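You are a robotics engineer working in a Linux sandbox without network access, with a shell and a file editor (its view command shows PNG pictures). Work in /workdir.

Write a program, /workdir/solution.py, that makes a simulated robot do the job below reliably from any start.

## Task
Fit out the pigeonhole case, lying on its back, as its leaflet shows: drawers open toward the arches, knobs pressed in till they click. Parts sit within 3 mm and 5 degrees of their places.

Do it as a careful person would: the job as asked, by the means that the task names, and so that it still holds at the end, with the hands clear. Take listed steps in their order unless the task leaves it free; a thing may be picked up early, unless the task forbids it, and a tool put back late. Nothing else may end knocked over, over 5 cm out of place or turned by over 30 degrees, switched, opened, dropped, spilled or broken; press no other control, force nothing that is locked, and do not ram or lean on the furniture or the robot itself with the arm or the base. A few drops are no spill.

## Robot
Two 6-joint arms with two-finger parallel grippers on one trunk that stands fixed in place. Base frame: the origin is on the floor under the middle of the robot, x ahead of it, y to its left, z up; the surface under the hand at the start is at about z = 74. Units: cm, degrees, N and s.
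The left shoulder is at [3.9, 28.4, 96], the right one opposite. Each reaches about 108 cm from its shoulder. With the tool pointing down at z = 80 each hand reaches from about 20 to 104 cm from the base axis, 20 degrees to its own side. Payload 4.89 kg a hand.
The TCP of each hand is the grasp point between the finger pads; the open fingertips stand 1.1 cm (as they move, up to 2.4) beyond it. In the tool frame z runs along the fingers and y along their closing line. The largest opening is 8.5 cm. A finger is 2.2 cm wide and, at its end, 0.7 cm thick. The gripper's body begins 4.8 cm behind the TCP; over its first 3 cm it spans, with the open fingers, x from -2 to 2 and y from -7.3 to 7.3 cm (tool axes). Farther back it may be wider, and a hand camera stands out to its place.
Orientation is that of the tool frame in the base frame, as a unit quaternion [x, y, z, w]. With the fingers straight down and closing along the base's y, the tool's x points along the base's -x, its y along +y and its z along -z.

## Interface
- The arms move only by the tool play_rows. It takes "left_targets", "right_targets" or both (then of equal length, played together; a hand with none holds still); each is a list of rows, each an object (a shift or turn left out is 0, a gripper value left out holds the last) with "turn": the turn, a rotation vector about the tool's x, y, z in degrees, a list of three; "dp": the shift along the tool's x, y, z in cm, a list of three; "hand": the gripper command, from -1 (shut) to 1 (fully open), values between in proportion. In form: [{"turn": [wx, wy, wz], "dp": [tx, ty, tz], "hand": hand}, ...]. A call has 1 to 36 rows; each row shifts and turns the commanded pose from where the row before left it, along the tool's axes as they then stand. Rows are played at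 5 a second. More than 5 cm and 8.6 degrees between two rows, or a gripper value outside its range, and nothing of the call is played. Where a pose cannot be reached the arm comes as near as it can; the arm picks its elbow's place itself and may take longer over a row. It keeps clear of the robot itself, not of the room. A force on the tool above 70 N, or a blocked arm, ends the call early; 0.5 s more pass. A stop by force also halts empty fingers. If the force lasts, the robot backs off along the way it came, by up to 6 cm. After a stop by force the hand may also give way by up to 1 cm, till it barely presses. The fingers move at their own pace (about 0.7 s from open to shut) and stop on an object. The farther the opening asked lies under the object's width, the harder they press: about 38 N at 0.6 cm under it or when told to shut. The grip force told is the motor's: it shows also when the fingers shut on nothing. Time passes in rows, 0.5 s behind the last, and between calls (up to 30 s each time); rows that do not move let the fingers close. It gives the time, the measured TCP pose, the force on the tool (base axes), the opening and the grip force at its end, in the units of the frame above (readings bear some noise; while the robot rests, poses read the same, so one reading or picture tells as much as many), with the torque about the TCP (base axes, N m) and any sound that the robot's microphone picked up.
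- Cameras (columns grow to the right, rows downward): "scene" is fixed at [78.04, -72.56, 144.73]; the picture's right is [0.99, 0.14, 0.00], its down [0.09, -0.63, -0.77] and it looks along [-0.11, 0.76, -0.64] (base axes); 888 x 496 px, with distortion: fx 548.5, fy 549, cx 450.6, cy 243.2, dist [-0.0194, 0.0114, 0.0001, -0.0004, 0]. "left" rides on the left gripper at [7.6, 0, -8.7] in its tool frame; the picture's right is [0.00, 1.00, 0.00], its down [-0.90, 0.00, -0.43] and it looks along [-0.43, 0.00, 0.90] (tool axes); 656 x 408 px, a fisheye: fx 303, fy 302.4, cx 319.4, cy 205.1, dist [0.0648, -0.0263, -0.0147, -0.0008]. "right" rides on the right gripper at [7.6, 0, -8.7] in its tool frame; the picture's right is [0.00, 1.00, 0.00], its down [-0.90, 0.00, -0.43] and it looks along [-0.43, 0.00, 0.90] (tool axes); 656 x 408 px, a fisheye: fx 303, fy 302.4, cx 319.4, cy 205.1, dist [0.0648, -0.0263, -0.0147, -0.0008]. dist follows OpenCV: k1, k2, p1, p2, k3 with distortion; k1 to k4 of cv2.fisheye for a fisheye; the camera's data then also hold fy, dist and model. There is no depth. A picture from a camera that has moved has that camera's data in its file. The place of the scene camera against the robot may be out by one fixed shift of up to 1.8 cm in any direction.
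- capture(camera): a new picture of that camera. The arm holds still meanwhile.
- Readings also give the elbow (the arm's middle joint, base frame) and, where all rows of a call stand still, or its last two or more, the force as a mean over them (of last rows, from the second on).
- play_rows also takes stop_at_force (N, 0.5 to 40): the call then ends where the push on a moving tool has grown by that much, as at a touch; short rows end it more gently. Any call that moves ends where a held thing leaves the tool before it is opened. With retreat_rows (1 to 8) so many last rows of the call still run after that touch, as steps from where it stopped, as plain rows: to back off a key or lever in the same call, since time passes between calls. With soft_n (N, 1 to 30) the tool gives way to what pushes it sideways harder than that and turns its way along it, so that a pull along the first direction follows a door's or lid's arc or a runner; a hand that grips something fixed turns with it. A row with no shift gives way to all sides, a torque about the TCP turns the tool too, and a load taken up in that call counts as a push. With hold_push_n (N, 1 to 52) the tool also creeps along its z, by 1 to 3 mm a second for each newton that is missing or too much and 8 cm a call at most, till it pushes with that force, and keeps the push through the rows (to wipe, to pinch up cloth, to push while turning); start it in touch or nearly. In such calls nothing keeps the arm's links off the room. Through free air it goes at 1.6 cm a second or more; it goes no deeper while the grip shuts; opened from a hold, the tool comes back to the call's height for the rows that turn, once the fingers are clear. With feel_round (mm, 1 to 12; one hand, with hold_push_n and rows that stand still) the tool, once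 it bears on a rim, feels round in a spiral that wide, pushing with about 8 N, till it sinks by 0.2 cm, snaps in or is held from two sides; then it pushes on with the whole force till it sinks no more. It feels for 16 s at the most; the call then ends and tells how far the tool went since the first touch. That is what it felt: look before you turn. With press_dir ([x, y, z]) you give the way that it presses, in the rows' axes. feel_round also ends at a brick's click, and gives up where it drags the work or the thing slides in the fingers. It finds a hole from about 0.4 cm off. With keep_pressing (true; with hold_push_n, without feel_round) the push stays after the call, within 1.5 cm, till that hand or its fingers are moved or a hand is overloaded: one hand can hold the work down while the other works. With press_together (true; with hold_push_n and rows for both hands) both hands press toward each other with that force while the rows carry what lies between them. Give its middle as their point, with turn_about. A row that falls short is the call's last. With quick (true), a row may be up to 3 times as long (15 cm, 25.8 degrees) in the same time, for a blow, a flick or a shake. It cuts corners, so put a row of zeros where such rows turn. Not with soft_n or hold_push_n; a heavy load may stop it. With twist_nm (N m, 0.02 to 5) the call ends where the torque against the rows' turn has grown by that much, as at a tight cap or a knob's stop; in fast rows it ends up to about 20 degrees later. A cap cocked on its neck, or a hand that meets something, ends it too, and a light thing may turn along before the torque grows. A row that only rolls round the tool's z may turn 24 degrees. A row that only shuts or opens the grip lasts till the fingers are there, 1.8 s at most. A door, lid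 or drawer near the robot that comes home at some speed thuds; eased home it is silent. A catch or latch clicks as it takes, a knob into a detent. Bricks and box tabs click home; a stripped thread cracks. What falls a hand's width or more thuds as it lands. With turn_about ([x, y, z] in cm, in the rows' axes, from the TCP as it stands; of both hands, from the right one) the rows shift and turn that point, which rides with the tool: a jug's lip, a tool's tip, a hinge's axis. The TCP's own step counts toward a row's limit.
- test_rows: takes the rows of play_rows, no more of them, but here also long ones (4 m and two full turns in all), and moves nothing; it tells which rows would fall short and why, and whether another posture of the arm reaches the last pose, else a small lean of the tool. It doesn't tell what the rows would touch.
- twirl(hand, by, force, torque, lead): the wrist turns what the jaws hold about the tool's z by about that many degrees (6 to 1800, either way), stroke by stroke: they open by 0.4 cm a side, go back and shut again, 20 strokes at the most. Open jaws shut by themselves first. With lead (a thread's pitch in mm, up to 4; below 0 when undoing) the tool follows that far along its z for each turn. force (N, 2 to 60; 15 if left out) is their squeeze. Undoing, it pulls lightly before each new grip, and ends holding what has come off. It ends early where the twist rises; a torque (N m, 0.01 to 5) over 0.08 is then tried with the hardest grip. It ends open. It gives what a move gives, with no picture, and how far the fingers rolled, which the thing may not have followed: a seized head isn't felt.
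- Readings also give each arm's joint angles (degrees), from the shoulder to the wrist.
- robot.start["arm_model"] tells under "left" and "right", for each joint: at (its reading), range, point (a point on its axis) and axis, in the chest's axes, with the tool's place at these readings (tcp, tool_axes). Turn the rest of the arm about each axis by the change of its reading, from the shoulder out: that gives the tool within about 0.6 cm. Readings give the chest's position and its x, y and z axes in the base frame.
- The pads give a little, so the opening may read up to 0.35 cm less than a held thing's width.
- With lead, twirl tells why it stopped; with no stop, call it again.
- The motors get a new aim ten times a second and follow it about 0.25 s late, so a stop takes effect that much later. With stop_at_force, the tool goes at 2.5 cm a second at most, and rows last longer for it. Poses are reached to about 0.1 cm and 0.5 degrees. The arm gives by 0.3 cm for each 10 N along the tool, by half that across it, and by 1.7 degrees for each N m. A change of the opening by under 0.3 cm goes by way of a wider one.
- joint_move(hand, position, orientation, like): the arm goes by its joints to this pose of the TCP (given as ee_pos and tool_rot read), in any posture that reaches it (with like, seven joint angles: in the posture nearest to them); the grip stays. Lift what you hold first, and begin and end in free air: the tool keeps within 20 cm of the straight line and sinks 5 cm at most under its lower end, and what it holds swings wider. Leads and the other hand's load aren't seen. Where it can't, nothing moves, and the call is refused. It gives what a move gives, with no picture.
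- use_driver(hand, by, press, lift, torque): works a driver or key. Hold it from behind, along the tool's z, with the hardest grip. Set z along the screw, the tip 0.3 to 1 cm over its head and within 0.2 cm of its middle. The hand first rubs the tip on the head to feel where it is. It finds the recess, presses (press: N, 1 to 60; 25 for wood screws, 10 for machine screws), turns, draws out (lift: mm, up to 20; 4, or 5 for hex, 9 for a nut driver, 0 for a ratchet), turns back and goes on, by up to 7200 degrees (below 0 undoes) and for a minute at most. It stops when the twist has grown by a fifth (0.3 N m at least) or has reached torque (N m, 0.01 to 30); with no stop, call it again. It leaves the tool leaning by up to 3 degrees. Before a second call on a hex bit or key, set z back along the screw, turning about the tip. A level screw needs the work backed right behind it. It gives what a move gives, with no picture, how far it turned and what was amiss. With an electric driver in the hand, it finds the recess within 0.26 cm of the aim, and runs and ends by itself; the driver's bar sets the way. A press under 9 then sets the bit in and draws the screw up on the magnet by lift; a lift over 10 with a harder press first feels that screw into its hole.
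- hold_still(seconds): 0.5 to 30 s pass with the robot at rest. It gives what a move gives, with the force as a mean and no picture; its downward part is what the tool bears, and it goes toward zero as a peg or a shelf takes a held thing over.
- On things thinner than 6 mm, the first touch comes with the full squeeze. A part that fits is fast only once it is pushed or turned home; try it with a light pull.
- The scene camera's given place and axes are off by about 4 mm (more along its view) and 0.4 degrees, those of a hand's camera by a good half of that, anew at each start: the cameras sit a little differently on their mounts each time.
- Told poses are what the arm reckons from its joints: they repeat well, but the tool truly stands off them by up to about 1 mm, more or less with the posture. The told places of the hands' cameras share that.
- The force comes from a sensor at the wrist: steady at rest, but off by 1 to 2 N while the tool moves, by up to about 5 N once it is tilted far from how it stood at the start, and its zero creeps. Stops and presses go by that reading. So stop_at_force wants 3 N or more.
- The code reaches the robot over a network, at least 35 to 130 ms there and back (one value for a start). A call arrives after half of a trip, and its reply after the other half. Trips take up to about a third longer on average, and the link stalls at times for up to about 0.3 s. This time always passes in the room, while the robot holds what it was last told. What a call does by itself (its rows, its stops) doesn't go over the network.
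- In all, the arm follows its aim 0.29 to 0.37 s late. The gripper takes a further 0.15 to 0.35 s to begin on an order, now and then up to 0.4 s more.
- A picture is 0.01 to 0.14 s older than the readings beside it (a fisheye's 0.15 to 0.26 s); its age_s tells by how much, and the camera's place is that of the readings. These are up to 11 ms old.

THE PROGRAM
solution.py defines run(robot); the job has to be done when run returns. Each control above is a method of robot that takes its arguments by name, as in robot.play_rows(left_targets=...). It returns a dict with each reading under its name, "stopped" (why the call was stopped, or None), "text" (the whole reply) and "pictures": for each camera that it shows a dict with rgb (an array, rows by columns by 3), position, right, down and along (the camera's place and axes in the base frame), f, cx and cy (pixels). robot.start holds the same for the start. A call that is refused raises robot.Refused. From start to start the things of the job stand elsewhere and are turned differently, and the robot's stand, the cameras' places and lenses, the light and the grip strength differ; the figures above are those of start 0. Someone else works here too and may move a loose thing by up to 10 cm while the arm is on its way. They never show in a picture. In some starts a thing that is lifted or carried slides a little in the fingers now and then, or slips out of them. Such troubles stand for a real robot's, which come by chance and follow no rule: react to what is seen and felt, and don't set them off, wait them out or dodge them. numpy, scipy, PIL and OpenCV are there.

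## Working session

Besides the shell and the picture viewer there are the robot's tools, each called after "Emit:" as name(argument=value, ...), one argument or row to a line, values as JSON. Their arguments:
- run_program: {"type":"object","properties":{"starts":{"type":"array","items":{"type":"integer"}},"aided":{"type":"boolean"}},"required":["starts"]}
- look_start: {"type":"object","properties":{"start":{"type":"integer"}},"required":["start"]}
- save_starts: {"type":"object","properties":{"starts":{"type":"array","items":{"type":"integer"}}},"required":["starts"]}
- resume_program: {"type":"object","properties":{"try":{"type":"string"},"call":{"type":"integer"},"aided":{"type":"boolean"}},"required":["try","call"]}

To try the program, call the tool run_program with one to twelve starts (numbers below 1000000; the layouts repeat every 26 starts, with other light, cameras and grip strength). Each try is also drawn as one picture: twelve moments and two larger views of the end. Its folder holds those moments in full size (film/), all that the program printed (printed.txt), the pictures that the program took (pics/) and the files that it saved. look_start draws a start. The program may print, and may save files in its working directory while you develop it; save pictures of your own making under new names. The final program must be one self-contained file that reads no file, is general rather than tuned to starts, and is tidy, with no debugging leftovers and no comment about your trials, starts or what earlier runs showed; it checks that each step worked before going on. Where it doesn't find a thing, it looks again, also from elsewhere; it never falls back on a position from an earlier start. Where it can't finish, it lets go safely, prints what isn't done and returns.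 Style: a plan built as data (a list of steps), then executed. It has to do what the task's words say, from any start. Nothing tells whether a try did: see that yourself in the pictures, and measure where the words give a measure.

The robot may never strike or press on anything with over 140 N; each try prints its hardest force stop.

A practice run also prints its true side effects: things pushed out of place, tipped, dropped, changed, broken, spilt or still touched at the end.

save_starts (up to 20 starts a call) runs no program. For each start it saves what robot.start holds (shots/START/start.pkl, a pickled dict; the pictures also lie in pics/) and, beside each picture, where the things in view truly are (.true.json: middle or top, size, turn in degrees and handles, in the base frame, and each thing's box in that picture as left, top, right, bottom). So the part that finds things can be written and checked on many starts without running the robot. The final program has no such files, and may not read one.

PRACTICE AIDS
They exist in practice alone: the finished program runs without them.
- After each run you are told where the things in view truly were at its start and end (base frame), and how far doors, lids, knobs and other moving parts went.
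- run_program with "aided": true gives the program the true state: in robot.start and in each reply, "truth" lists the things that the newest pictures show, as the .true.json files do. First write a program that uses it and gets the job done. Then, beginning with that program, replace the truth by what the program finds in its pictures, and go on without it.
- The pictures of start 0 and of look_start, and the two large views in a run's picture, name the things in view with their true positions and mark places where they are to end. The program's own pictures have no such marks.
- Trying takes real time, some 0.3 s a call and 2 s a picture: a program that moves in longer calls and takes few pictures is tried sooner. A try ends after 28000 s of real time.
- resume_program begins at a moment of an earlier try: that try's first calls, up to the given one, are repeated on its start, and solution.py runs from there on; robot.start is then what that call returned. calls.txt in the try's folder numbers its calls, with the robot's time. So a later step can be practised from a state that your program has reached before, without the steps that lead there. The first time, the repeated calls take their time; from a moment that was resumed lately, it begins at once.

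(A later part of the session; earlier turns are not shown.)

```bash
cd /workdir && ls src dev | head -150 && wc -l src/*.py && cat src/00_head.py src/10_geometry.py src/20_arm.py
```

```text
dev:
base.py
cal0.npy
cal0l.npy
cal0r.npy
collect.py
drops.pkl
e.py
e1.py
e2.py
e3.py
exp1.py
exp2.py
fin.py
final.sh
final_026.py
found0.pkl
found1.pkl
found10.pkl
found11.pkl
found12.pkl
found13.pkl
found14.pkl
found15.pkl
found16.pkl
found17.pkl
found18.pkl
found19.pkl
found2.pkl
found20.pkl
found21.pkl
found22.pkl
found23.pkl
found24.pkl
found3.pkl
found4.pkl
found5.pkl
found6.pkl
found7.pkl
found8.pkl
found9.pkl
fw.py
held.pkl
hook.py
hook_fall.py
lib.py
lines.py
m1.py
m2.py
mk.sh
mont.py
nt.sh
old_fitter.py
ortho.py
rum.py
rum0.pkl
rum10.pkl
rum16.pkl
rum20.pkl
rum5.pkl
s85.pkl
src_018
src_019
src_020
src_021
src_022
src_023
src_025
src_026
sub.py
t1.py
t10.py
t11.py
t12.py
t13.py
t14.py
t15.py
t16.py
t17.py
t18.py
t19.py
t2.py
t20.py
t21.py
t22.py
t23.py
t24.py
t25.py
t26.py
t27.py
t28.py
t29.py
t3.py
t30.py
t31.py
t32.py
t33.py
t34.py
t35.py
t36.py
t37.py
t38.py
t39.py
t4.py
t40.py
t41.py
t42.py
t43.py
t44.py
t45.py
t46.py
t47.py
t48.py
t49.py
t5.py
t50.py
t51.py
t52.py
t53.py
t54.py
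t55.py
t56.py
t57.py
t58.py
t59.py
t6.py
t60.py
t61.py
t62.py
t63.py
t64.py
t65.py
t66.py
t67.py
t68.py
t69.py
t7.py
t70.py
t71.py
t72.py
t73.py
t74.py
t75.py
t76.py
t77.py
t78.py
t79.py
t8.py
t80.py
t81.py
   24 src/00_head.py
  112 src/10_geometry.py
  190 src/20_arm.py
  190 src/30_view.py
  195 src/40_shapes.py
   68 src/45_rods.py
  223 src/50_parts.py
  216 src/60_bench.py
  191 src/70_finder.py
  189 src/75_planner.py
  382 src/80_fitter.py
 1980 total
"""Fits out the pigeonhole case as its leaflet shows.

The hand cameras find the case and the parts.  A list of steps, one for each part in
the leaflet's order, is then worked through: choose a grasp that suits both ends of the
way, pick the part, measure it in the fingers, feel it into its place and check it.
Lengths are in cm, angles in degrees, forces in N; poses are 4 x 4 matrices.
"""
import contextlib
import functools
import itertools
from dataclasses import dataclass

import cv2
import numpy as np
from scipy.optimize import linear_sum_assignment
from scipy.spatial.transform import Rotation

TABLE = 74.0


class Trouble(Exception):
    """Something did not go as planned."""


# ---------------------------------------------------------------------------- geometry

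def shift(x=0.0, y=0.0, z=0.0):
    pose = np.eye(4)
    pose[:3, 3] = x, y, z
    return pose


def turn(x=0.0, y=0.0, z=0.0):
    pose = np.eye(4)
    pose[:3, :3] = cv2.Rodrigues(np.radians([x, y, z]).astype(float))[0]
    return pose


def inverse(pose):
    return np.linalg.inv(pose)


def moved(pose, points):
    return np.asarray(points, float) @ pose[:3, :3].T + pose[:3, 3]


def as_step(pose):
    """A pose as six numbers: its shift and its rotation vector."""
    return np.r_[pose[:3, 3], np.degrees(Rotation.from_matrix(pose[:3, :3]).as_rotvec())]


def as_pose(step):
    return shift(*step[:3]) @ turn(*step[3:])


def heading(pose):
    return np.degrees(np.arctan2(pose[1, 0], pose[0, 0]))


def slope(axis):
    """The angle between an axis and the upright."""
    return np.degrees(np.arccos(np.clip(axis[2], -1, 1)))


def distance(a, b):
    return np.linalg.norm(a[:3, 3] - b[:3, 3])


def unit(vectors):
    return vectors / (np.linalg.norm(vectors, axis=-1, keepdims=True) + 1e-12)


def line(start, goal, pace=3.0, spin=6.0):
    """Poses on the straight way to the goal, at most `pace` and `spin` apart."""
    step = as_step(inverse(start) @ goal)
    count = int(np.ceil(max(np.linalg.norm(step[:3]) / pace, np.linalg.norm(step[3:]) / spin, 1)))
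    return [start @ as_pose(step * (k + 1) / count) for k in range(count)]


def box(x, y, z):
    """A box, given by its three spans, as the matrix that maps the cube [-1, 1] onto it."""
    low, high = np.array([x, y, z], float).T
    return shift(*(low + high) / 2) @ np.diag([*abs(high - low) / 2, 1])


CORNERS = np.array(list(itertools.product((-1, 1), repeat=3)))


def stack(*groups):
    return np.concatenate([np.reshape(group, (-1, 4, 4)) for group in (*groups, [])])


def lowest(boxes):
    return (boxes[:, 2, 3] - abs(boxes[:, 2, :3]).sum(1)).min()


def highest(boxes):
    return -lowest(-boxes)


def gaps(movers, others, far=6.0):
    """For each of the first boxes, how far it is at least from all others (up to `far`)."""
    least = np.full(len(movers), far)
    size_a, size_b = (np.linalg.norm(b[:, :3, :3], axis=1) for b in (movers, others))
    span_a, span_b = (abs(b[:, :3, :3]).sum(2) for b in (movers, others))
    apart = abs(others[None, :, :3, 3] - movers[:, None, :3, 3]) - span_a[:, None] - span_b
    i, j = np.nonzero(apart.max(2) < far)
    a, b = movers[i, :3, :3].swapaxes(1, 2), others[j, :3, :3].swapaxes(1, 2)
    dirs_a, dirs_b = a / size_a[i, :, None], b / size_b[j, :, None]
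    crossed = unit(np.cross(dirs_a[:, :, None], dirs_b[:, None]).reshape(-1, 9, 3))
    axes = np.concatenate([dirs_a, dirs_b, crossed], 1)
    between = (others[j, :3, 3] - movers[i, :3, 3])[:, None]
    along = abs(axes @ np.concatenate([between, a, b], 1).swapaxes(1, 2))
    room = np.where(abs(axes).sum(2) > 0.9, along[..., 0] - along[..., 1:].sum(2), -far)
    np.minimum.at(least, i, room.max(1))
    return least


def within(points, boxes, margin):
    """Which points lie in one of the boxes, or within a margin of it."""
    limits = 1 + margin / np.linalg.norm(boxes[:, :3, :3], axis=1)
    return np.any([np.all(abs(moved(inverse(one), points)) < limit, -1)
                   for one, limit in zip(boxes, limits)], 0)


def hidden(eye, points, boxes):
    """Which points lie behind one of the boxes, seen from the eye."""
    covered = np.zeros(len(points), bool)
    for into in np.linalg.inv(boxes):
        start, way = moved(into, eye)[:, None], into[:3, :3] @ (points - eye).T + 1e-12
        first, second = (-1 - start) / way, (1 - start) / way
        enter, leave = np.minimum(first, second).max(0), np.maximum(first, second).min(0)
        covered |= (enter < leave) & (enter < 1) & (leave > 0)
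    return covered


# ------------------------------------------------------------------------------- robot

UPPER_ARM, FOREARM, WRIST_SIDE, WRIST_LINK, HAND_LENGTH = 42.5, 39.2, 13.4, 10.0, 24.2
JOINT_LOW = np.array([-150, -60, 12, -75, 25, -171])
JOINT_HIGH = np.array([150, 105, 157, 40, 155, 171])
WIDE_OPEN = 8.5
CARRY = TABLE + 13.0
SENSOR = 14.5       # how far behind the tool point the force is measured


def down(x, y, z, yaw=0.0, lean=0.0):
    """The fingers point down, the camera looks toward `yaw`; `lean` tips them that way."""
    return shift(x, y, z) @ turn(z=yaw) @ turn(y=180 - lean)


def fingertip(opening):
    """How far the fingertips stand beyond the tool point."""
    return np.sqrt(5.7 ** 2 - (opening / 2 - 0.6) ** 2) - 3.268


@functools.lru_cache(maxsize=None)
def hand_boxes(opening):
    """The gripper in the tool frame: two fingertips, two fingers, links, body, camera."""
    half, end = opening / 2, fingertip(opening)
    elbow = np.array([half + 3.1, end - 4.1])
    knuckle = np.array([6.2 + 0.07 * opening, -5.8 - 0.3 * opening])
    dy, dz = knuckle - elbow
    link = (shift(0, *elbow) @ turn(x=np.degrees(np.arctan2(dz, dy)))
            @ box((-2, 2), (0, np.hypot(dy, dz)), (-2, 0)))
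    side = stack(box((-1.1, 1.1), (half, half + 0.8), (end - 0.7, end)),
                 box((-1.1, 1.1), (half, half + 1.25), (end - 3.8, end - 0.7)),
                 box((-2, 2), (half, half + 3.1), (-8.5, end - 3.8)), link)
    return stack(np.stack([side, np.diag([1, -1, 1, 1]) @ side], 1),
                 box((-2, 2), (-3.9, 3.9), (-8.5, -4.8)),
                 box((-3.8, 3.8), (-3.8, 3.8), (-HAND_LENGTH - 5, -8.3)),
                 box((-5.7, 10.3), (-2, 2), (-11.8, -7.9)))


class Arm:
    """One arm with its gripper and camera."""

    def __init__(self, robot, name):
        self.robot, self.name = robot, name
        self.side = 1 if name == "left" else -1
        self.base = np.array(robot.start["chest position"]) + [6.0, 42.0 * self.side, 0.0]
        self.clicked = False
        self.read(robot.start)
        self.mount = inverse(self.pose) @ View.told_pose(robot.start["pictures"][name])
        self.rest = down(self.base[0] + 30, self.base[1] + 4 * self.side, TABLE + 44)
        self.parked = self.boxes(self.rest, WIDE_OPEN)
        self.load = None        # the part in the fingers, with its pose in the tool's frame

    def read(self, reply):
        self.reply = reply
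        self.clicked |= any(sound in reply["text"] for sound in ("snap", "click"))
        self.pose = shift(*reply[self.name + "_ee_pos"])
        self.pose[:3, :3] = Rotation.from_quat(reply[self.name + "_tool_rot"]).as_matrix()
        self.opening = reply[self.name + "_grip_width"]
        self.wrench = np.r_[reply[self.name + "_ft_force"], reply[self.name + "_wrist_torque"]]

    def joints(self, pose):
        """Swing, shoulder, elbow, pitch, side tilt and roll for a pose; None if out of reach."""
        x, _, z, point = pose[:3].T
        wrist = point - HAND_LENGTH * z - self.base
        radius = np.hypot(*wrist[:2])
        if radius <= WRIST_SIDE:
            return None
        swing = np.arctan2(wrist[1], wrist[0]) + np.arcsin(WRIST_SIDE * self.side / radius)
        out = np.array([np.cos(swing), np.sin(swing), 0])
        pitch = np.arctan2(-z @ out, -z[2])
        tilt = np.arccos(self.side * (z[0] * out[1] - z[1] * out[0]))
        link = np.cos(pitch) * out - [0, 0, np.sin(pitch)]
        ahead, up = (wrist - WRIST_LINK * link) @ out, (wrist - WRIST_LINK * link)[2]
        bend = (ahead ** 2 + up ** 2 - UPPER_ARM ** 2 - FOREARM ** 2) / (2 * UPPER_ARM * FOREARM)
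        if abs(bend) > 1:
            return None
        elbow = np.arccos(bend)
        shoulder = np.arctan2(ahead, up) - np.arctan2(FOREARM * np.sin(elbow),
                                                      UPPER_ARM + FOREARM * bend)
        roll = np.arctan2(link @ pose[:3, 1], -link @ x)
        return np.degrees([swing, shoulder, elbow, pitch, tilt, roll])

    def reaches(self, pose):
        joints = self.joints(pose)
        return joints is not None and bool(np.all((joints > JOINT_LOW) & (joints < JOINT_HIGH)))

    def raised(self, pose, rise):
        """The pose so much higher, drawn in or pushed out as far as the arm's reach asks."""
        pose = shift(z=max(0, rise)) @ pose
        home = self.base[:2] - pose[:2, 3]
        way = np.sign(np.hypot(*home) - 50) * unit(home)
        shifted = (shift(*way * k) @ pose for k in np.arange(0, 3 + min(rise, 22), 0.5))
        return next(filter(self.reaches, shifted), pose)

    def lifted(self, pose, opening, load=stack()):
        """The pose above at which hand and load pass over all that is on the table."""
        return self.raised(pose, CARRY - lowest(pose @ stack(hand_boxes(round(opening, 1)), load)))

    def frames(self, joints):
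        """The frames of the forearm's end, the wrist and the tool."""
        swing, shoulder, elbow, pitch, tilt, roll = joints
        forearm = (shift(*self.base) @ turn(z=swing) @ turn(y=shoulder) @ shift(z=UPPER_ARM)
                   @ turn(y=elbow) @ shift(z=FOREARM))
        wrist = forearm @ turn(y=pitch - shoulder - elbow) @ shift(y=-WRIST_SIDE * self.side)
        tool = (wrist @ shift(WRIST_LINK) @ turn(x=self.side * (tilt - 90)) @ turn(y=180)
                @ turn(z=roll) @ shift(z=HAND_LENGTH))
        return forearm, wrist, tool

    def link_boxes(self, pose):
        forearm, wrist, _ = self.frames(self.joints(pose))
        return stack(forearm @ box((-3.6, 3.6), (-3.6, 3.6), (-FOREARM - 4, 0)),
                     forearm @ box((-4.5, 4.5), (-5.5, 5.5), (-8, 4.5)),
                     wrist @ box((-5.5, WRIST_LINK), (-4.5, 4.5), (-4.5, 4.5)),
                     wrist @ box((-4.5, 4.5), (0, WRIST_SIDE * self.side), (-4.5, 4.5)))

    def boxes(self, pose, opening):
        return stack(pose @ hand_boxes(round(opening, 1)), self.link_boxes(pose))

    def swept(self, start, goal):
        """Poses one row apart on the joints' straight way, slow at both ends."""
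        first, last = self.joints(start), self.joints(goal)
        fine = [self.frames(first + (last - first) * t)[2] for t in np.linspace(0, 1, 9)]
        steps = np.array([as_step(inverse(a) @ b) for a, b in zip(fine, fine[1:])])
        count = 8 * max(np.linalg.norm(steps[:, :3], axis=1).max() / 3.2,
                        np.linalg.norm(steps[:, 3:], axis=1).max() / 6.0)
        count = int(np.ceil(count)) + 1
        even = np.arange(1, count + 1) / count
        eased = even - 0.25 * np.sin(2 * np.pi * even) / (2 * np.pi)
        return [self.frames(first + (last - first) * t)[2] for t in eased]

    def play(self, poses, opening=None, **options):
        """Moves through the poses; returns why it stopped early, if it did."""
        steps = [as_step(inverse(a) @ b) for a, b in zip([self.pose, *poses], poses)]
        rows = [{"dp": step[:3].tolist(), "turn": step[3:].tolist()} for step in steps]
        if opening is not None:
            rows[0]["hand"] = float(np.clip(2 * opening / WIDE_OPEN - 1, -1, 1))
        for first in range(0, len(rows), 36):
            try:
                self.read(self.robot.play_rows(**{self.name + "_targets": rows[first:first + 36]},
                                               **options))
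            except self.robot.Refused as refusal:
                raise Trouble(f"the {self.name} arm refused to move ({refusal})") from None
            if "blocked" in self.reply["text"]:
                raise Trouble(f"the {self.name} arm was blocked")
            if self.reply["stopped"]:
                break
        return self.reply["stopped"]

    def move(self, goal, pace=3.0, **options):
        return self.play(line(self.pose, goal, pace), **options)

    def step(self, *poses):
        """Moves and then rests for a moment, which steadies the force that is read."""
        self.play([*poses, poses[-1], poses[-1]])

    def settle(self, goal, point=np.eye(4)):
        """Takes out what friction in the joints has left of a point's way to its goal."""
        for _ in range(5):
            left = as_step(inverse(self.pose @ point) @ goal @ point)
            if np.linalg.norm(left[:3]) < 0.05 and np.linalg.norm(left[3:]) < 0.25:
                break
            self.move(self.pose @ point @ as_pose(0.8 * left) @ inverse(point))

    def contact(self, free, point):
        """What bears on a point of the load, against the reading `free` taken in the air.

        Returns the force, the twist about the upright through the point (N cm) and the torque
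        about the closing line.  The force reading wanders by a newton, the torque about the
        sensor hardly at all, so only what both bear out is believed.
        """
        force, torque = np.split((self.wrench - free) * (1, 1, 1, 100, 100, 100), 2)
        behind = -SENSOR * self.pose[:3, 2]
        lever = self.pose[:3, 3] + behind - point
        at_sensor = torque - np.cross(behind, force)
        at_point = at_sensor + np.cross(lever, force)
        levered = force - np.cross(at_point, lever) / (lever @ lever)
        return (np.r_[np.median([0 * force, force, levered], 0)[:2], force[2]], at_point[2],
                min(abs(np.array([torque, at_sensor]) @ self.pose[:3, 1])))

    def grip(self, opening):
        self.play([self.pose], opening)

    def wait(self, seconds=0.5):
        self.read(self.robot.hold_still(seconds=seconds))

    def look(self):
        self.wait()
        return View(self.robot.capture(camera=self.name)["pictures"][self.name], self)
```

```bash
cd /workdir && cat src/50_parts.py src/60_bench.py
```

```text
# --------------------------------------------------------------- the case and its parts
# In the case's frame, y points from the drawers to the arches.

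RIM = TABLE + 9.3
TABLE_DEPTH = 70
FURNITURE = stack(box((-10, 150), (-10, TABLE_DEPTH), (-9, 0)),     # in the table's frame: its top,
                  box((-10, 150), (TABLE_DEPTH - 2, 90), (0, 99)),  # the walls behind and beside it,
                  box((119, 150), (-150, 90), (0, 99)),
                  box((66, 150), (-150, -25), (-9, 5)),             # and the bureau with its slope
                  box((90, 150), (-150, -25), (-9, 32)),
                  shift(71, 0, 2) @ turn(y=-55) @ box((0, 36), (-150, -26), (-20, 0)))
GROOVES = (-8.2, 0.0, 8.2)
BAYS = (-12.3, -4.1, 4.1, 12.3)


@dataclass(eq=False)
class Kind:
    """A kind of thing: its shape, how it looks on the table and how it may be held."""
    name: str
    shape: object
    boxes: np.ndarray
    top: float = 0.0            # the height of its top where it waits
    colour: object = None
    score: float = 0.0          # the least match that counts as found
    count: int = 1
    period: int = 180           # turned by this much it is the same again
    rack: tuple = None          # the size of the rack that it waits in
    slots: tuple = ()           # where the rack's slots are
    grips: tuple = ()
    entry: float = 0.0          # how far over its place it first meets the case
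    flush: bool = False         # its place has no room for the fingers
    thumb: tuple = (0, 0, 0)    # where it is pushed home
    fallen: tuple = ()          # other ways to rest: upper face, outline, period, how unlikely

    @property
    def height(self):
        return 2 * self.boxes[:, 2, 2].max()

    @property
    def tall(self):
        return self.height > 8

    @property
    def length(self):
        return 2 * self.boxes[0, :2, :2].max()

    @property
    def size(self):
        """Half the length, depth and height of its first box."""
        return np.diag(self.boxes[0])[:3]

    @property
    def middle(self):
        return shift(*self.boxes[0, :3, 3])

    def flips(self, pose):
        """The four poses in which its box takes up the same room, the most upright first."""
        return sorted([pose @ self.middle @ turn(*half) @ inverse(self.middle)
                       for half in 180 * np.eye(4, 3)], key=lambda pose: -pose[2, 2])

    def resting(self, face):
        """Its pose on a floor at the origin, with this face up."""
        pose = inverse(as_pose(face))
        return shift(z=-lowest(pose @ self.boxes)) @ pose


@dataclass(eq=False)
class Thing:
    kind: Kind
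    pose: np.ndarray
    fitted: bool = False

    @property
    def boxes(self):
        return self.pose @ self.kind.boxes

    @property
    def tilt(self):
        return slope(self.pose[:3, 2])

    @property
    def twins(self):
        """The poses that cannot be told from its own, and offer other grips."""
        if self.kind is KNOB:
            return [self.pose @ turn(z=yaw) for yaw in range(0, 360, 45)]
        if self.kind is VALANCE:
            return [self.pose, self.pose @ shift(z=-self.kind.height) @ turn(y=180)]
        return self.kind.flips(self.pose) if self.kind is SLAT else [self.pose]


@dataclass(eq=False)
class Grip:
    """How the fingertips take a part: across `width`, along the part's y turned by `yaw`."""
    width: float
    depth: float
    yaw: float = 0.0
    aside: float = 0.0          # off the part's middle, across the closing line
    along: float = 0.0          # off the part's middle, along the closing line
    cost: float = 0.0
    risk: float = 0.0           # a further cost where the part is to be fitted with this grip
    slew: float = 0.0           # the fingers come askew by this much and turn the part as they shut
    slack: float = 0.35         # how far the shut fingers may be off the width
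    face: tuple = (0,) * 6      # what counts as the top, as a step from the part's own

    @property
    def opening(self):
        return min(WIDE_OPEN, self.width + 1.4 + abs(self.slew) / 15)

    @property
    def pivot(self):
        """The middle of the pads in the part's frame, with y along the closing line."""
        return as_pose(self.face) @ turn(z=self.yaw) @ shift(self.aside, self.along, -self.depth / 2)

    @property
    def swing(self):
        """How the part moves as the fingers shut."""
        return self.pivot @ turn(z=self.slew) @ inverse(self.pivot)

    def hold(self, flip, lean):
        """The tool's pose in the part's frame; leant, the fingertips' corners keep the depth."""
        ahead = 1.1 * np.sin(np.radians(lean))
        return (self.pivot @ turn(z=flip) @ down(ahead, 0, abs(ahead) - self.depth / 2, lean=lean)
                @ shift(z=-fingertip(self.width)))


def block(width, depth, height, x=0.0, y=0.0, top=0.0):
    return box((x - width / 2, x + width / 2), (y - depth / 2, y + depth / 2), (top - height, top))


def plain(name, width, depth, height, light=True, **facts):
    return Kind(name, Prism([rectangle(width, depth)], height, light=light),
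                stack(block(width, depth, height)), **facts)


CASE_OPENING = mirrored([
    (0.55, -7.6), (0.55, -7.2), (7.65, -7.2), (7.65, -7.6), (8.75, -7.6), (8.75, -7.2),
    (15.9, -7.2), (15.9, -3.2), (16.2, -3.2), (16.2, -2.5), (15.9, -2.5), (15.9, 4.15),
    (16.2, 4.15), (16.2, 6.8), (8.75, 6.8), (8.75, 7.2), (7.65, 7.2), (7.65, 6.8),
    (0.55, 6.8), (0.55, 7.2)])
DIVIDER_TOP = mirrored([(0.5, -7.3), (0.5, -3.0), (0.2, -3.0), (0.2, -2.3), (0.5, -2.3),
                        (0.5, 4.3), (0.2, 4.3), (0.2, 7.3)])
ARCH = [(3.1 * np.cos(angle), 1.3 * np.sin(angle) - 1.3) for angle in np.radians(range(84, 0, -13))]
VALANCE_TOP = mirrored([*ARCH, (3.13, -1.3), (3.85, -1.3), (3.85, 1.3)])
KNOB_RINGS = [(0.53, 0), (0.74, -0.25), (0.8, -0.6), (0.77, -1.0), (0.43, -1.42), (0.59, -1.85),
              (0.56, -2.0), (0.27, -2.01), (0.27, -2.6), (0.19, -2.7)]
KNOB_SIDE = (0, -0.785, -0.547, 79, 0, 0)
KNOB_FOOT = (0, 0, -2.7, 180, 0, 0)
SLAT_SIDE = (0, -0.3, -1.0, 90, 0, 0)
VALANCE_EDGES = [(0, -1.3, -0.45, 90, 0, 0), (0, 1.3, -0.45, -90, 0, 0)]
DRAWER_SIDES = [(7.0, 90, (0, 1.9, -3.8, -90, 0, 0)), (7.0, 90, (0, -1.9, -3.8, 90, 0, 0)),
                (3.8, 0, (3.5, 0, -3.8, 0, 90, 0)), (3.8, 0, (-3.5, 0, -3.8, 0, -90, 0)),
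                (7.0, 90, (0, 0, -8.5, 180, 0, 0))]

HOLE = [(0.35 * np.cos(angle), -0.35 * np.sin(angle)) for angle in np.radians(range(0, 360, 36))]
DIVIDER_EDGE = Prism([DIVIDER_TOP], 0, 0.2)
DRAWER_FRONT = Prism([rectangle(7, 3.8), np.array(HOLE)], 0, 0.8)

CASE = Kind("case", Prism([rectangle(34, 16.8), CASE_OPENING[::-1]], 0, 0.4),
            stack(block(34, 1.2, 9, y=-7.8), block(34, 1.6, 9, y=7.6),
                  block(1.1, 16.8, 9, x=-16.45), block(1.1, 16.8, 9, x=16.45),
                  block(34, 16.8, 0.5, top=-8.5),
                  *[block(0.5, 0.5, 0.8, x, 7.6, 0.8) for x in (-12.3, 12.3)]))
EASEL = shift(z=0.5) @ turn(x=60.3)
LEAFLET = Kind("leaflet", Prism([rectangle(42, 29.7, y=14.85)], 0, 0.8),
               stack(box((-21.3, 21.3), (-0.6, 30.5), (-1, 0.25)),
                     inverse(EASEL) @ box((-21.3, 21.3), (13.5, 23.5), (0, 24))))
HOLDER = plain("knob holder", 7.8, 7.8, 1.4, top=1.4, colour=lit_wood, score=0.33, period=90)
DIVIDER = Kind("divider", Prism([DIVIDER_TOP], 8.5, bevel=0.023), stack(block(1, 14.6, 8.5)),
               top=8.9, colour=lit_wood, score=0.25, count=3, period=360,
               rack=(14.1, 17.6), slots=[(x, 0) for x in (-4.8, 0, 4.8)],
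               grips=[Grip(1.0, depth, 90, aside, cost=abs(aside) / 3 + 4 * (depth < 2))
                      for depth in (2.6, 1.1) for aside in (0, -4, 4, -6.3, 6.3)],
               entry=8.5)
SLAT = plain("slat", 7.7, 0.6, 8.5, top=8.9, colour=lit_wood, score=0.3, count=4,
             rack=(10.7, 17.1), slots=[(0, y) for y in (-6.6, -2.2, 2.2, 6.6)], entry=8.5,
             grips=[*[Grip(0.6, depth, 0, aside, cost=abs(aside) + 4 * (depth < 2))
                      for depth in (2.6, 1.1) for aside in (0, -2.7, 2.7)],
                    Grip(7.7, 0.5, 90, cost=2, face=SLAT_SIDE)])
DRAWER = plain("drawer", 7.0, 3.8, 8.5, top=8.5, colour=lit_wood, score=0.3, count=4, period=360,
               grips=[Grip(7.0, 1.3, 90), Grip(3.8, 1.1, cost=1),
                      *[Grip(7.0, 2.6, 90, y, cost=1, risk=np.inf) for y in (-1, 1)],
                      *[Grip(3.8, 2.0, 0, x, cost=2, risk=np.inf) for x in (-2.6, 2.6)],
                      *[Grip(width, 2.0, yaw, cost=1, risk=np.inf, slack=0.6, face=face)
                        for width, yaw, face in DRAWER_SIDES]],
               entry=8.5, flush=True)
KNOB = Kind("knob", Turned(KNOB_RINGS),
            stack(block(1.5, 1.5, 1.2), block(1, 1, 2), block(0.5, 0.5, 2.7)),
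            top=2.7, colour=walnut, score=0.95, count=4, period=15, entry=0.7,
            fallen=[(KNOB_SIDE, Prism([mirrored(KNOB_RINGS[::-1]) + (0, 0.7)], 0), 360, 0),
                    (KNOB_FOOT, Turned(KNOB_RINGS), 1, 0)],
            grips=[*[Grip(1.6, 1.5, yaw, aside, cost=3 * abs(aside), slack=0.25)
                     for aside in (0, -0.45, 0.45) for yaw in range(0, 180, 15)],
                   Grip(1.6, 2.55, 90, risk=np.inf, face=KNOB_FOOT, slack=0.6),
                   *[Grip(1.6, 1.47, 90, aside, cost=abs(aside), face=KNOB_SIDE)
                     for aside in (0.3, 0.7, -0.5)],
                   *[Grip(1.6 + 1.1 * abs(np.cos(yaw)), 1.47, np.degrees(yaw), aside,
                          -0.65 * np.cos(yaw), 2 + 3 * abs(aside), np.inf, face=KNOB_SIDE, slack=1.2)
                     for aside in (0, -0.5, 0.5) for yaw in np.radians(range(0, 180, 15))]])
VALANCE = Kind("valance", Prism([VALANCE_TOP], 0.9, 0.2, light=False, bevel=0.035),
               stack(block(7.7, 1.3, 0.9, y=0.65), *[block(1.5, 2.6, 0.9, x) for x in (-3.1, 3.1)]),
               top=0.9, colour=walnut, score=1.0, count=4, period=360,
               grips=(Grip(7.7, 0.5, 90), Grip(1.3, 0.5, along=0.65, risk=6),
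                      *[Grip(2.6, 0.5, aside=x, cost=1.5, risk=np.inf) for x in (-3.3, 3.3)],
                      *[Grip(7.7, 0.5, 90, aside=y, cost=3) for y in (-0.9, 0.9)],
                      *[Grip(width, 2.0, yaw, cost=1, risk=np.inf, face=face)
                        for width, yaw in ((7.7, 90), (0.9, 0)) for face in VALANCE_EDGES]),
               entry=0.9, flush=True, thumb=(1.5, 0.55, 0),
               fallen=[(VALANCE_EDGES[0], Prism([rectangle(7.7, 1.1)], 0), 180, 0.35)])
CORNICE = plain("cornice", 34.6, 2.15, 1.4, light=False, top=1.4, colour=walnut, score=0.7,
                grips=[Grip(2.15, 1.05, aside=x, cost=abs(x) / 2 + abs(slew) / 6, slew=slew,
                            risk=np.inf if slew else 0)
                       for x in (0, -4, 4, -8, 8, -13, 13) for slew in (0, -20, 20, -35, 35)],
                entry=0.8)

# The leaflet's steps: a kind of part, and where the tops of these parts belong in the case.
PLAN = [(DIVIDER, [shift(x, -0.24) for x in GROOVES]),
        (SLAT, [shift(x, -2.85) for x in BAYS]),
        (DRAWER, [shift(x, -5.2) for x in BAYS]),
        (KNOB, [shift(x, -5.2, 2.0) for x in BAYS]),
        (VALANCE, [shift(x, 5.45) for x in BAYS]),
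        (CORNICE, [shift(0, 7.65, 1.4)])]


# ------------------------------------------------------- the table and what stands on it

class Bench:
    """Knows where things stand, and takes the hands among them."""

    def __init__(self, robot):
        self.arms = [Arm(robot, "left"), Arm(robot, "right")]
        self.views = [View(robot.start["pictures"][arm.name], arm) for arm in self.arms]
        self.room = stack(box((-20, 14), (-55, 55), (0, 95)))
        self.unknown = stack(box((22, 150), (-150, 150), (0, TABLE + 27.5)))
        self.things, self.slots, self.calibrated, self.surveys = [], {}, [], itertools.count()
        self.case = self.table = self.length = self.active = None

    def loose(self, kind):
        return [thing for thing in self.things if thing.kind is kind and not thing.fitted]

    def boxes(self, *without):
        return stack(*[thing.boxes for thing in self.things if thing not in without])

    # ---- moving

    def clearance(self, arm, poses):
        """The least room that the arm and its load have at these poses."""
        other, = [one for one in self.arms if one is not arm]
        parked = other.rest if self.active else other.pose
        movers = stack(*[arm.boxes(pose, arm.opening) for pose in poses],
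                       *[pose @ arm.load.boxes for pose in poses if arm.load])
        return gaps(movers, stack(self.room, self.unknown, self.boxes(),
                                  other.boxes(parked, other.opening))).min()

    def route(self, arm, goal):
        """Poses on a clear way to the goal, no higher and no longer than it need be."""
        ways = []
        for via, height in itertools.product(([], [arm.rest]), (0, 18, 24, 30, 36, 42)):
            leave, arrive = (arm.raised(end, TABLE + height - end[2, 3]) for end in (arm.pose, goal))
            stops = [arm.pose, leave, *via, arrive, goal]
            if any(arm.joints(stop) is None for stop in stops):
                continue
            way = [pose for a, b in zip(stops, stops[1:]) if not np.allclose(a, b)
                   for pose in arm.swept(a, b)] or [goal]
            room = self.clearance(arm, way[1:] or way)
            if room > min(2.5, self.clearance(arm, [goal]) - 0.3):
                return way
            ways.append((room, way))
        room, way = max(ways, key=lambda entry: entry[0], default=(0, None))
        if room < 0.4:
            raise Trouble(f"no clear way for the {arm.name} hand")
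        return way

    def travel(self, arm, goal):
        """Takes one hand to the goal; the other one waits by its shoulder."""
        if self.active not in (None, arm):
            self.travel(self.active, self.active.rest)
        self.active = self.active and arm
        arm.play(self.route(arm, goal))
        if distance(arm.pose, goal) > 1.5:
            raise Trouble(f"the {arm.name} hand did not get where it was sent")

    def nearest(self, point):
        return sorted(self.arms, key=lambda arm: np.hypot(*(point[:2] - arm.base[:2])))

    def look_at(self, arm, point, height, yaws, leans=(0, 15, 30)):
        """Takes a picture of a point from above, if the hand can get there."""
        for lean, yaw in itertools.product(leans, yaws):
            pose = down(0, 0, height, yaw, lean)
            camera = pose @ arm.mount
            sight = camera[:3, :3] @ (0, -0.24, 1)
            spot = camera[:3, 3] + sight * (point[2] - camera[2, 3]) / sight[2]
            pose = shift(*(point - spot)[:2]) @ pose
            if arm.reaches(pose) and self.clearance(arm, [pose]) > 1.5:
                self.travel(arm, pose)
                self.views.append(arm.look())
                return self.views[-1:]
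        return []

    # ---- getting to know the place

    def explore(self):
        for arm in self.arms:
            arm.play(arm.swept(arm.pose, down(*arm.pose[:2, 3] * 0.95, TABLE + 39)))
        for arm in self.arms:
            self.travel(arm, arm.rest)
        self.active = self.arms[0]
        self.find_case()
        self.find_table()
        del self.views[:2]
        for _ in range(3):
            self.survey()
            if self.find_leaflet():
                break
        else:
            raise Trouble("the leaflet was not found")
        for arm in {view.arm: None for view in self.views}:
            self.calibrate(arm)

    def find_case(self):
        grid = Grid(np.eye(4), (20, 105), (-90, 60), 1.0)
        inside = np.mgrid[-16:17, -8:9].reshape(2, -1).T
        around = walk(rectangle(42, 25), 0.5)[0]
        for y in (25, -30, 0, -60, None):
            image = grid.slice(self.views, RIM - 4, orange, 1)
            score, rough = grid.match([(image, inside, 1), (image, around, -0.5)], range(0, 180, 5))[0]
            if score > 0.5 and self.fit_case(shift(z=RIM) @ rough):
                return
            if y is not None:
                spot = np.array([60, y, TABLE])
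                self.look_at(self.nearest(spot)[0], spot, TABLE + 40, (0, 30, -30))
        raise Trouble("the case was not found")

    def fit_case(self, rough):
        """Looks at the case from above and fits its rim; the first time, either way round."""
        centre, first = rough[:3, 3], self.case is None
        arm = self.nearest(centre)[0]
        ahead = np.degrees(np.arctan2(*(centre - arm.base)[1::-1]))
        views = [view for x, yaw in ((-6, -110), (6, -20), (-6, 70), (6, 150)) for view in
                 self.look_at(arm, moved(rough, (x, 0, 0)), TABLE + 31.5, [ahead + yaw])]
        grid = Grid(rough, (-30, 30), (-21, 21), 0.25)
        image = grid.slice(views, RIM, lit_wood)
        inside, outside = CASE.shape.pattern(0.4)
        _, pose = grid.match([(image, inside, 1), (image, outside, -1)], np.arange(-30, 31, 1.5))[0]
        mount, tried = arm.mount, []
        for _ in range(4):
            pose, support = fit(views, CASE.shape, pose @ turn(z=180 * first), (0.5, 0.5, 0, 0, 0, 1),
                                reaches=(9, 6, 4, 3, 2), calibrate=[arm] * first)
            tried.append((support, pose, arm.mount))
        support, pose, arm.mount = max([*tried, (0.8 if first else 0.5, None, mount)],
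                                       key=lambda entry: entry[0])
        if pose is not None:
            self.place_case(pose)
        return pose is not None

    def place_case(self, pose):
        """Notes where the case stands; what is fitted in it goes along."""
        if self.case is None:
            self.case = Thing(CASE, pose, True)
            self.things.append(self.case)
        change = pose @ inverse(self.case.pose)
        for thing in self.things:
            if thing.fitted:
                thing.pose = change @ thing.pose

    def find_table(self):
        """Finds the table's frame: x runs along its front edge, from its left corner."""
        centre = self.case.pose[:3, 3]
        grid = Grid(shift(*centre), (-70, 70), (-70, 70), 1.0)
        blue = grid.slice(self.views, TABLE, table_top, 2).ravel()
        blue, points = np.maximum(blue, 0.3 * blue), grid.points(TABLE).reshape(-1, 3) - centre
        fits = []
        for yaw in np.arange(-170, -10) + round(np.degrees(np.arctan2(centre[1], centre[0]))):
            x, y, _ = moved(turn(z=-yaw), points).T
            total = np.histogram2d(x, y, 200, [(-100, 100)] * 2, weights=blue)[0].cumsum(0).cumsum(1)
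            strips = total[:, TABLE_DEPTH:] - total[:, :-TABLE_DEPTH]
            front = np.argmax((strips[115:].max(0) - strips[:85].min(0))[50:90]) + 50
            left, right = strips[:85, front].argmin(), strips[115:, front].argmax() + 115
            fits.append((strips[right, front] - strips[left, front], yaw, left, right, front))
        _, yaw, left, right, front = max(fits)
        self.table = shift(*centre[:2]) @ turn(z=yaw) @ shift(left - 99, front - 99, TABLE)
        self.length = right - left
        self.room = stack(self.room, self.table @ FURNITURE)

    def survey(self):
        """Photographs the table round the case, from other spots each time."""
        turn_no = next(self.surveys)
        middle = moved(inverse(self.table), self.case.pose[:3, 3])[0]
        main = self.nearest(self.case.pose[:3, 3])[0]
        xs = [x for x in middle + np.arange(-45, 55, 18) - 9 * (turn_no % 2)
              if 0 < x < self.length]
        spots = [(x, 9 + 6 * turn_no % 12, 40) for x in xs] + [(x, 35 - 6 * turn_no % 12, -40)
                                                              for x in xs[::-1]]
        for arm in self.nearest(self.case.pose[:3, 3])[::-1]:
            for k, (x, y, yaw) in enumerate(spots):
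                spot = moved(self.table, (x, y, 3))
                near = np.hypot(*(spot - main.base)[:2]) < 80
                if arm is (main if near else self.nearest(spot)[0]):
                    back = heading(self.table) + 90
                    ahead = np.degrees(np.arctan2(*(spot - arm.base)[1::-1]))
                    self.look_at(arm, spot, TABLE + 30.5,
                                 (back + yaw * (-1) ** (k + turn_no), back, ahead))

    def find_leaflet(self):
        grid = Grid(self.table, (-10, self.length), (25, TABLE_DEPTH + 10), 0.6)
        xs, layers = np.linspace(-19.5, 19.5, 27), []
        for height in (0.5, 5, 10, 15):
            image = grid.slice(self.views, TABLE + height, paper, 2)
            y = max(1, height * np.tan(np.radians(30)))
            layers += [(image, np.c_[xs, 0 * xs + y], 1),
                       (image, np.array([(x, y) for x in (-23, -22, 22, 23)]), -0.3)]
        layers.append((layers[0][0], np.c_[xs, 0 * xs - 1], -1))
        score, pose = grid.match(layers, np.arange(-39, 40, 1.5))[0]
        if score < 1.5:
            return False
        pose, _ = fit(self.views, LEAFLET.shape, pose @ shift(-0.4, 0.6) @ EASEL, (1, 1, 0, 0, 0, 2),
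                      self.boxes(), (14, 9, 6, 4, 3, 2), pivot=inverse(EASEL))
        note("leaflet", score, _)
        self.things.append(Thing(LEAFLET, pose))
        self.unknown = stack(self.table @ box((0, self.length), (0, TABLE_DEPTH), (0, 10.2)))
        return True

    def calibrate(self, arm):
        """Finds how the camera sits on the hand, from pictures of the case's rim."""
        if arm in self.calibrated:
            return
        ahead = np.degrees(np.arctan2(*(self.case.pose[:3, 3] - arm.base)[1::-1]))
        views = []
        for x, height, yaw, lean in ((-9, 18, -125, 0), (9, 18, -60, 0), (0, 27, -15, 12),
                                     (-9, 17, 20, 12), (9, 24, 70, 0), (0, 18, 130, 0)):
            views += self.look_at(arm, moved(self.case.pose, (x, 0, 0)), TABLE + height,
                                  ahead + yaw * np.array([1, 0.7, 0.4, 0]), (lean, lean + 15))
        pose, support = fit(views, CASE.shape, self.case.pose, (0.5, 0.5, 0, 0, 0, 1),
                            reaches=(9, 6, 4, 3, 2), calibrate=[arm])
        if support < 0.6:
            raise Trouble(f"the {arm.name} camera could not be calibrated")
        self.place_case(pose)
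        self.calibrated.append(arm)
```

```bash
cd /workdir && cat src/75_planner.py
```

```text
# --------------------------------------------------------- choosing how to hold a part

LEANS = sorted((*range(-50, 51, 10), -35, 35), key=abs)


@dataclass
class Move:
    """A way to take a part to a goal: its place in the case or, with no place, the table."""
    cost: float
    arm: Arm
    part: Thing
    grip: Grip
    hold: np.ndarray
    goal: np.ndarray
    place: np.ndarray
    proud: float            # it is let go this far over its goal


def shortfall(room, wanted):
    return np.inf if room < 0.12 else 6 * max(0.0, 1 - room / wanted) ** 2


class Planner:
    """Weighs arms, grips and leans by how much room and reach they leave."""

    def __init__(self, bench):
        self.bench = bench
        self.shunned = []       # moves that have gone wrong

    def awkwardness(self, arm, pose, grip, load, others, tips_need):
        """How awkward it is for the hand to stand at this pose, and to rise from it."""
        if slope(-pose[:3, 2]) > 62 or not arm.reaches(pose):
            return np.inf
        top = arm.lifted(pose, grip.opening, load)
        slant = np.hypot(*(top - pose)[:2, 3])
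        if slant > 3 or not arm.reaches(top):
            return np.inf
        hand = pose @ stack(hand_boxes(round(grip.width, 1))[:2], hand_boxes(round(grip.opening, 1)))
        if lowest(hand) < TABLE - 0.15:
            return np.inf
        around, links = stack(others, self.bench.room), arm.link_boxes(pose)
        parked, = [other.parked for other in self.bench.arms if other is not arm]
        return (slope(-pose[:3, 2]) / 20 + slant + max(0, 30 - arm.joints(top)[2]) / 15
                + shortfall(gaps(hand[:6], others).min(), tips_need)
                + shortfall(gaps(hand[6:], around).min(), 1.0)
                + shortfall(gaps(links, around).min() - 0.8, 3.0)
                + shortfall(gaps(stack(links, arm.boxes(top, grip.opening)), parked, 9).min() - 5, 4))

    @functools.lru_cache(maxsize=None)
    def taking(self, part, arm, grip, flip, lean, without):
        """What it costs to take a part in this way, if the things `without` were gone."""
        kind, others = part.kind, self.bench.boxes(part, *without)
        hold, held = grip.hold(flip, lean), part.pose @ grip.swing
        cost = self.awkwardness(arm, held @ hold, grip, inverse(hold) @ kind.boxes, others, 0.7)
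        if cost == np.inf or (grip.slew and gaps(held @ kind.boxes, others).min() < 0.5):
            return np.inf
        eye = (held @ hold @ arm.mount)[:3, 3]
        return (cost + 3 * hidden(eye, moved(part.pose, kind.shape.points[::5]), others).mean()
                + 2 * sum(move.arm is arm and np.allclose(move.hold, hold) for move in self.shunned))

    def choose(self, part, place=None, spot=None, without=(), least=30.0):
        """The least awkward move of a part to a place or a spot; None if all cost too much."""
        bench, kind, best = self.bench, part.kind, None
        others = bench.boxes(part, *without)
        if kind in (DRAWER, VALANCE) and place is not None and part.tilt > 30:
            return None         # which way it faces is told once it is set right
        goals = [spot] if place is None else [bench.case.pose @ place @ turn(z=yaw) for yaw
                                              in range(0, 360, max(kind.period, 45))]
        grips = [grip for grip in kind.grips
                 if slope((part.pose @ grip.pivot)[:3, 2]) < (60 if kind is KNOB else 110)
                 and (part.tilt > 10 or not any(grip.face))]

        def releases(grip):
            """How far over its goal the part may be let go, and at what cost."""
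            if place is not None and kind.flush:
                return [(grip.depth, 0)]
            return [(0, 0), (3.0, 2)][:1 + (place is not None and kind.tall)]

        for lean, grip, arm, flip in itertools.product(LEANS, grips, bench.arms, (0, 180)):
            cost = grip.cost + (0 if place is None else grip.risk) + 0.3 * (arm is not bench.active)
            if cost + abs(lean) / 10 >= least + part.tilt / 10:
                continue
            cost += self.taking(part, arm, grip, flip, lean, tuple(without))
            if cost >= least:
                continue
            hold = grip.hold(flip, lean)
            load = inverse(hold) @ kind.boxes
            for goal, (proud, extra) in itertools.product(goals, releases(grip)):
                end = shift(z=proud + 0.25 * bool(proud)) @ goal @ hold
                total = cost + extra + self.awkwardness(arm, end, grip, load, others, 0.2)
                if total < least:
                    least, best = total, Move(total, arm, part, grip, hold, goal, place, proud)
        return best

    def free_spots(self, part):
        """Poses in which a part has room to wait for its turn, in its rack or on the table."""
        bench, kind = self.bench, part.kind
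        if kind.rack:
            others = bench.boxes(part, *[thing for thing in bench.things if not thing.kind.shape])
            return [slot @ turn(z=yaw) for slot in bench.slots[kind] for yaw in (0, 180)
                    if gaps(slot @ kind.boxes, others).min() > 1]
        return self.table_spots(part, min(part.tilt, 100) if kind is KNOB and part.tilt > 45 else 0)

    def table_spots(self, part, about_x, about_y=0):
        """Poses with room on the table between the arms, for a part that is tipped like this."""
        bench, kind = self.bench, part.kind
        others = stack(bench.boxes(part), bench.case.pose @ block(42, 26, 9))
        rest = kind.resting((0, 0, 0, about_x, about_y, 0))
        spots = [bench.table @ shift(x, y) @ turn(z=yaw) @ rest for x, y, yaw in itertools.product(
            np.arange(8, bench.length - 8, 4), range(7, 50, 4), range(0, 360, 45))]

        def roomy(spot):
            outline = moved(inverse(bench.table) @ spot @ kind.boxes[0], CORNERS)[:, :2]
            return (np.all((outline > 3.5) & (outline < (bench.length - 4, TABLE_DEPTH - 8)))
                    and gaps(spot @ kind.boxes, others).min() > 2.5)

        spots.sort(key=lambda spot: np.linalg.norm(spot[:2, 3] - (55, 0)))
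        return list(itertools.islice(filter(roomy, spots), 0, 200, 5))

    @staticmethod
    def astray(part):
        """Whether a part leans, stands on its head or has stuck on its way in."""
        return part.tilt > (135 if part.kind is KNOB else 4) or lowest(part.boxes) > TABLE + 0.7

    def parking(self, move):
        """Where to put down the part in the fingers: back where it stood, or on a free spot."""
        part, load, others = move.part, move.arm.load, self.bench.boxes()
        spots = [part.pose @ move.grip.swing] * (not self.astray(part)) + self.free_spots(part)
        costs = [self.awkwardness(move.arm, end, move.grip, load.boxes, others, 0.2)
                 for end in stack(spots) @ inverse(load.pose)]
        if min(costs, default=np.inf) == np.inf:
            raise Trouble(f"there is no room to put the {part.kind.name} down")
        return spots[np.argmin(costs)]

    def relay(self, part, place, without=(), least=40.0):
        """A move to a spot on the table from where the part gets to its place more easily."""
        best = None
        for spot in self.free_spots(part):
            second = self.choose(Thing(part.kind, spot), place, None, [part, *without], min(least, 9))
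            first = second and self.choose(part, None, spot, without, least - second.cost)
            if first:
                least, best = first.cost + second.cost - 0.5, first
        return best

    def turn_round(self, part, without, least):
        """A move that leaves a fallen part on its side, but where it can be set upright."""
        best, uprights, up = None, self.free_spots(part)[:8], part.pose[2, :3]
        x, y, z = np.sign(up) * (abs(up) == abs(up).max())
        for spot in self.table_spots(part, 90 * (z - y), 90 * x):
            first, lying = self.choose(part, None, spot, without, least), Thing(part.kind, spot)
            for upright in uprights if first else ():
                second = self.choose(lying, None, upright, without, least - first.cost)
                if second:
                    least, best = first.cost + second.cost, first
        return best

    def plan(self, kind, places):
        """Shares out the places among the parts, and returns the move to begin with."""
        parts = self.bench.loose(kind)
        if not parts:
            raise Trouble(f"no {kind.name} was found")
        self.taking.cache_clear()
        for part in filter(self.astray, parts):     # it may be in the others' way, so it goes first
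            twins = [Thing(kind, pose) for pose in part.twins]
            moves = [move for twin in twins for place in places
                     if (move := self.choose(twin, place, without=[part]))]
            moves = moves or [move for twin in twins if (move := self.relay(twin, places[0], [part]))]
            least = min([move.cost for move in moves], default=40)
            if kind is not KNOB and part.tilt > 60 and least > 8:
                turns = [move for twin in twins if (move := self.turn_round(twin, [part], least))]
                moves = turns or moves
            if moves:
                move = min(moves, key=lambda move: move.cost)
                part.pose, move.part = move.part.pose, part
                return move
        costs = [[getattr(self.choose(part, place, without=parts, least=15), "cost", 30)
                  for place in places] for part in parts]
        pairs = [(parts[i], places[j]) for i, j in zip(*linear_sum_assignment(costs))]
        moves = [move for part, place in pairs if (move := self.choose(part, place))]
        if not moves:
            moves = [move for part, place in pairs if (move := self.relay(part, place))]
        move = min(moves, key=lambda move: move.cost, default=None)
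        if move is None:
            raise Trouble(f"no {kind.name} can be taken to its place")
        if move.place is not None and move.cost > 5 and kind.height < 2:
            return self.relay(move.part, move.place, least=move.cost + 1) or move
        return move
```

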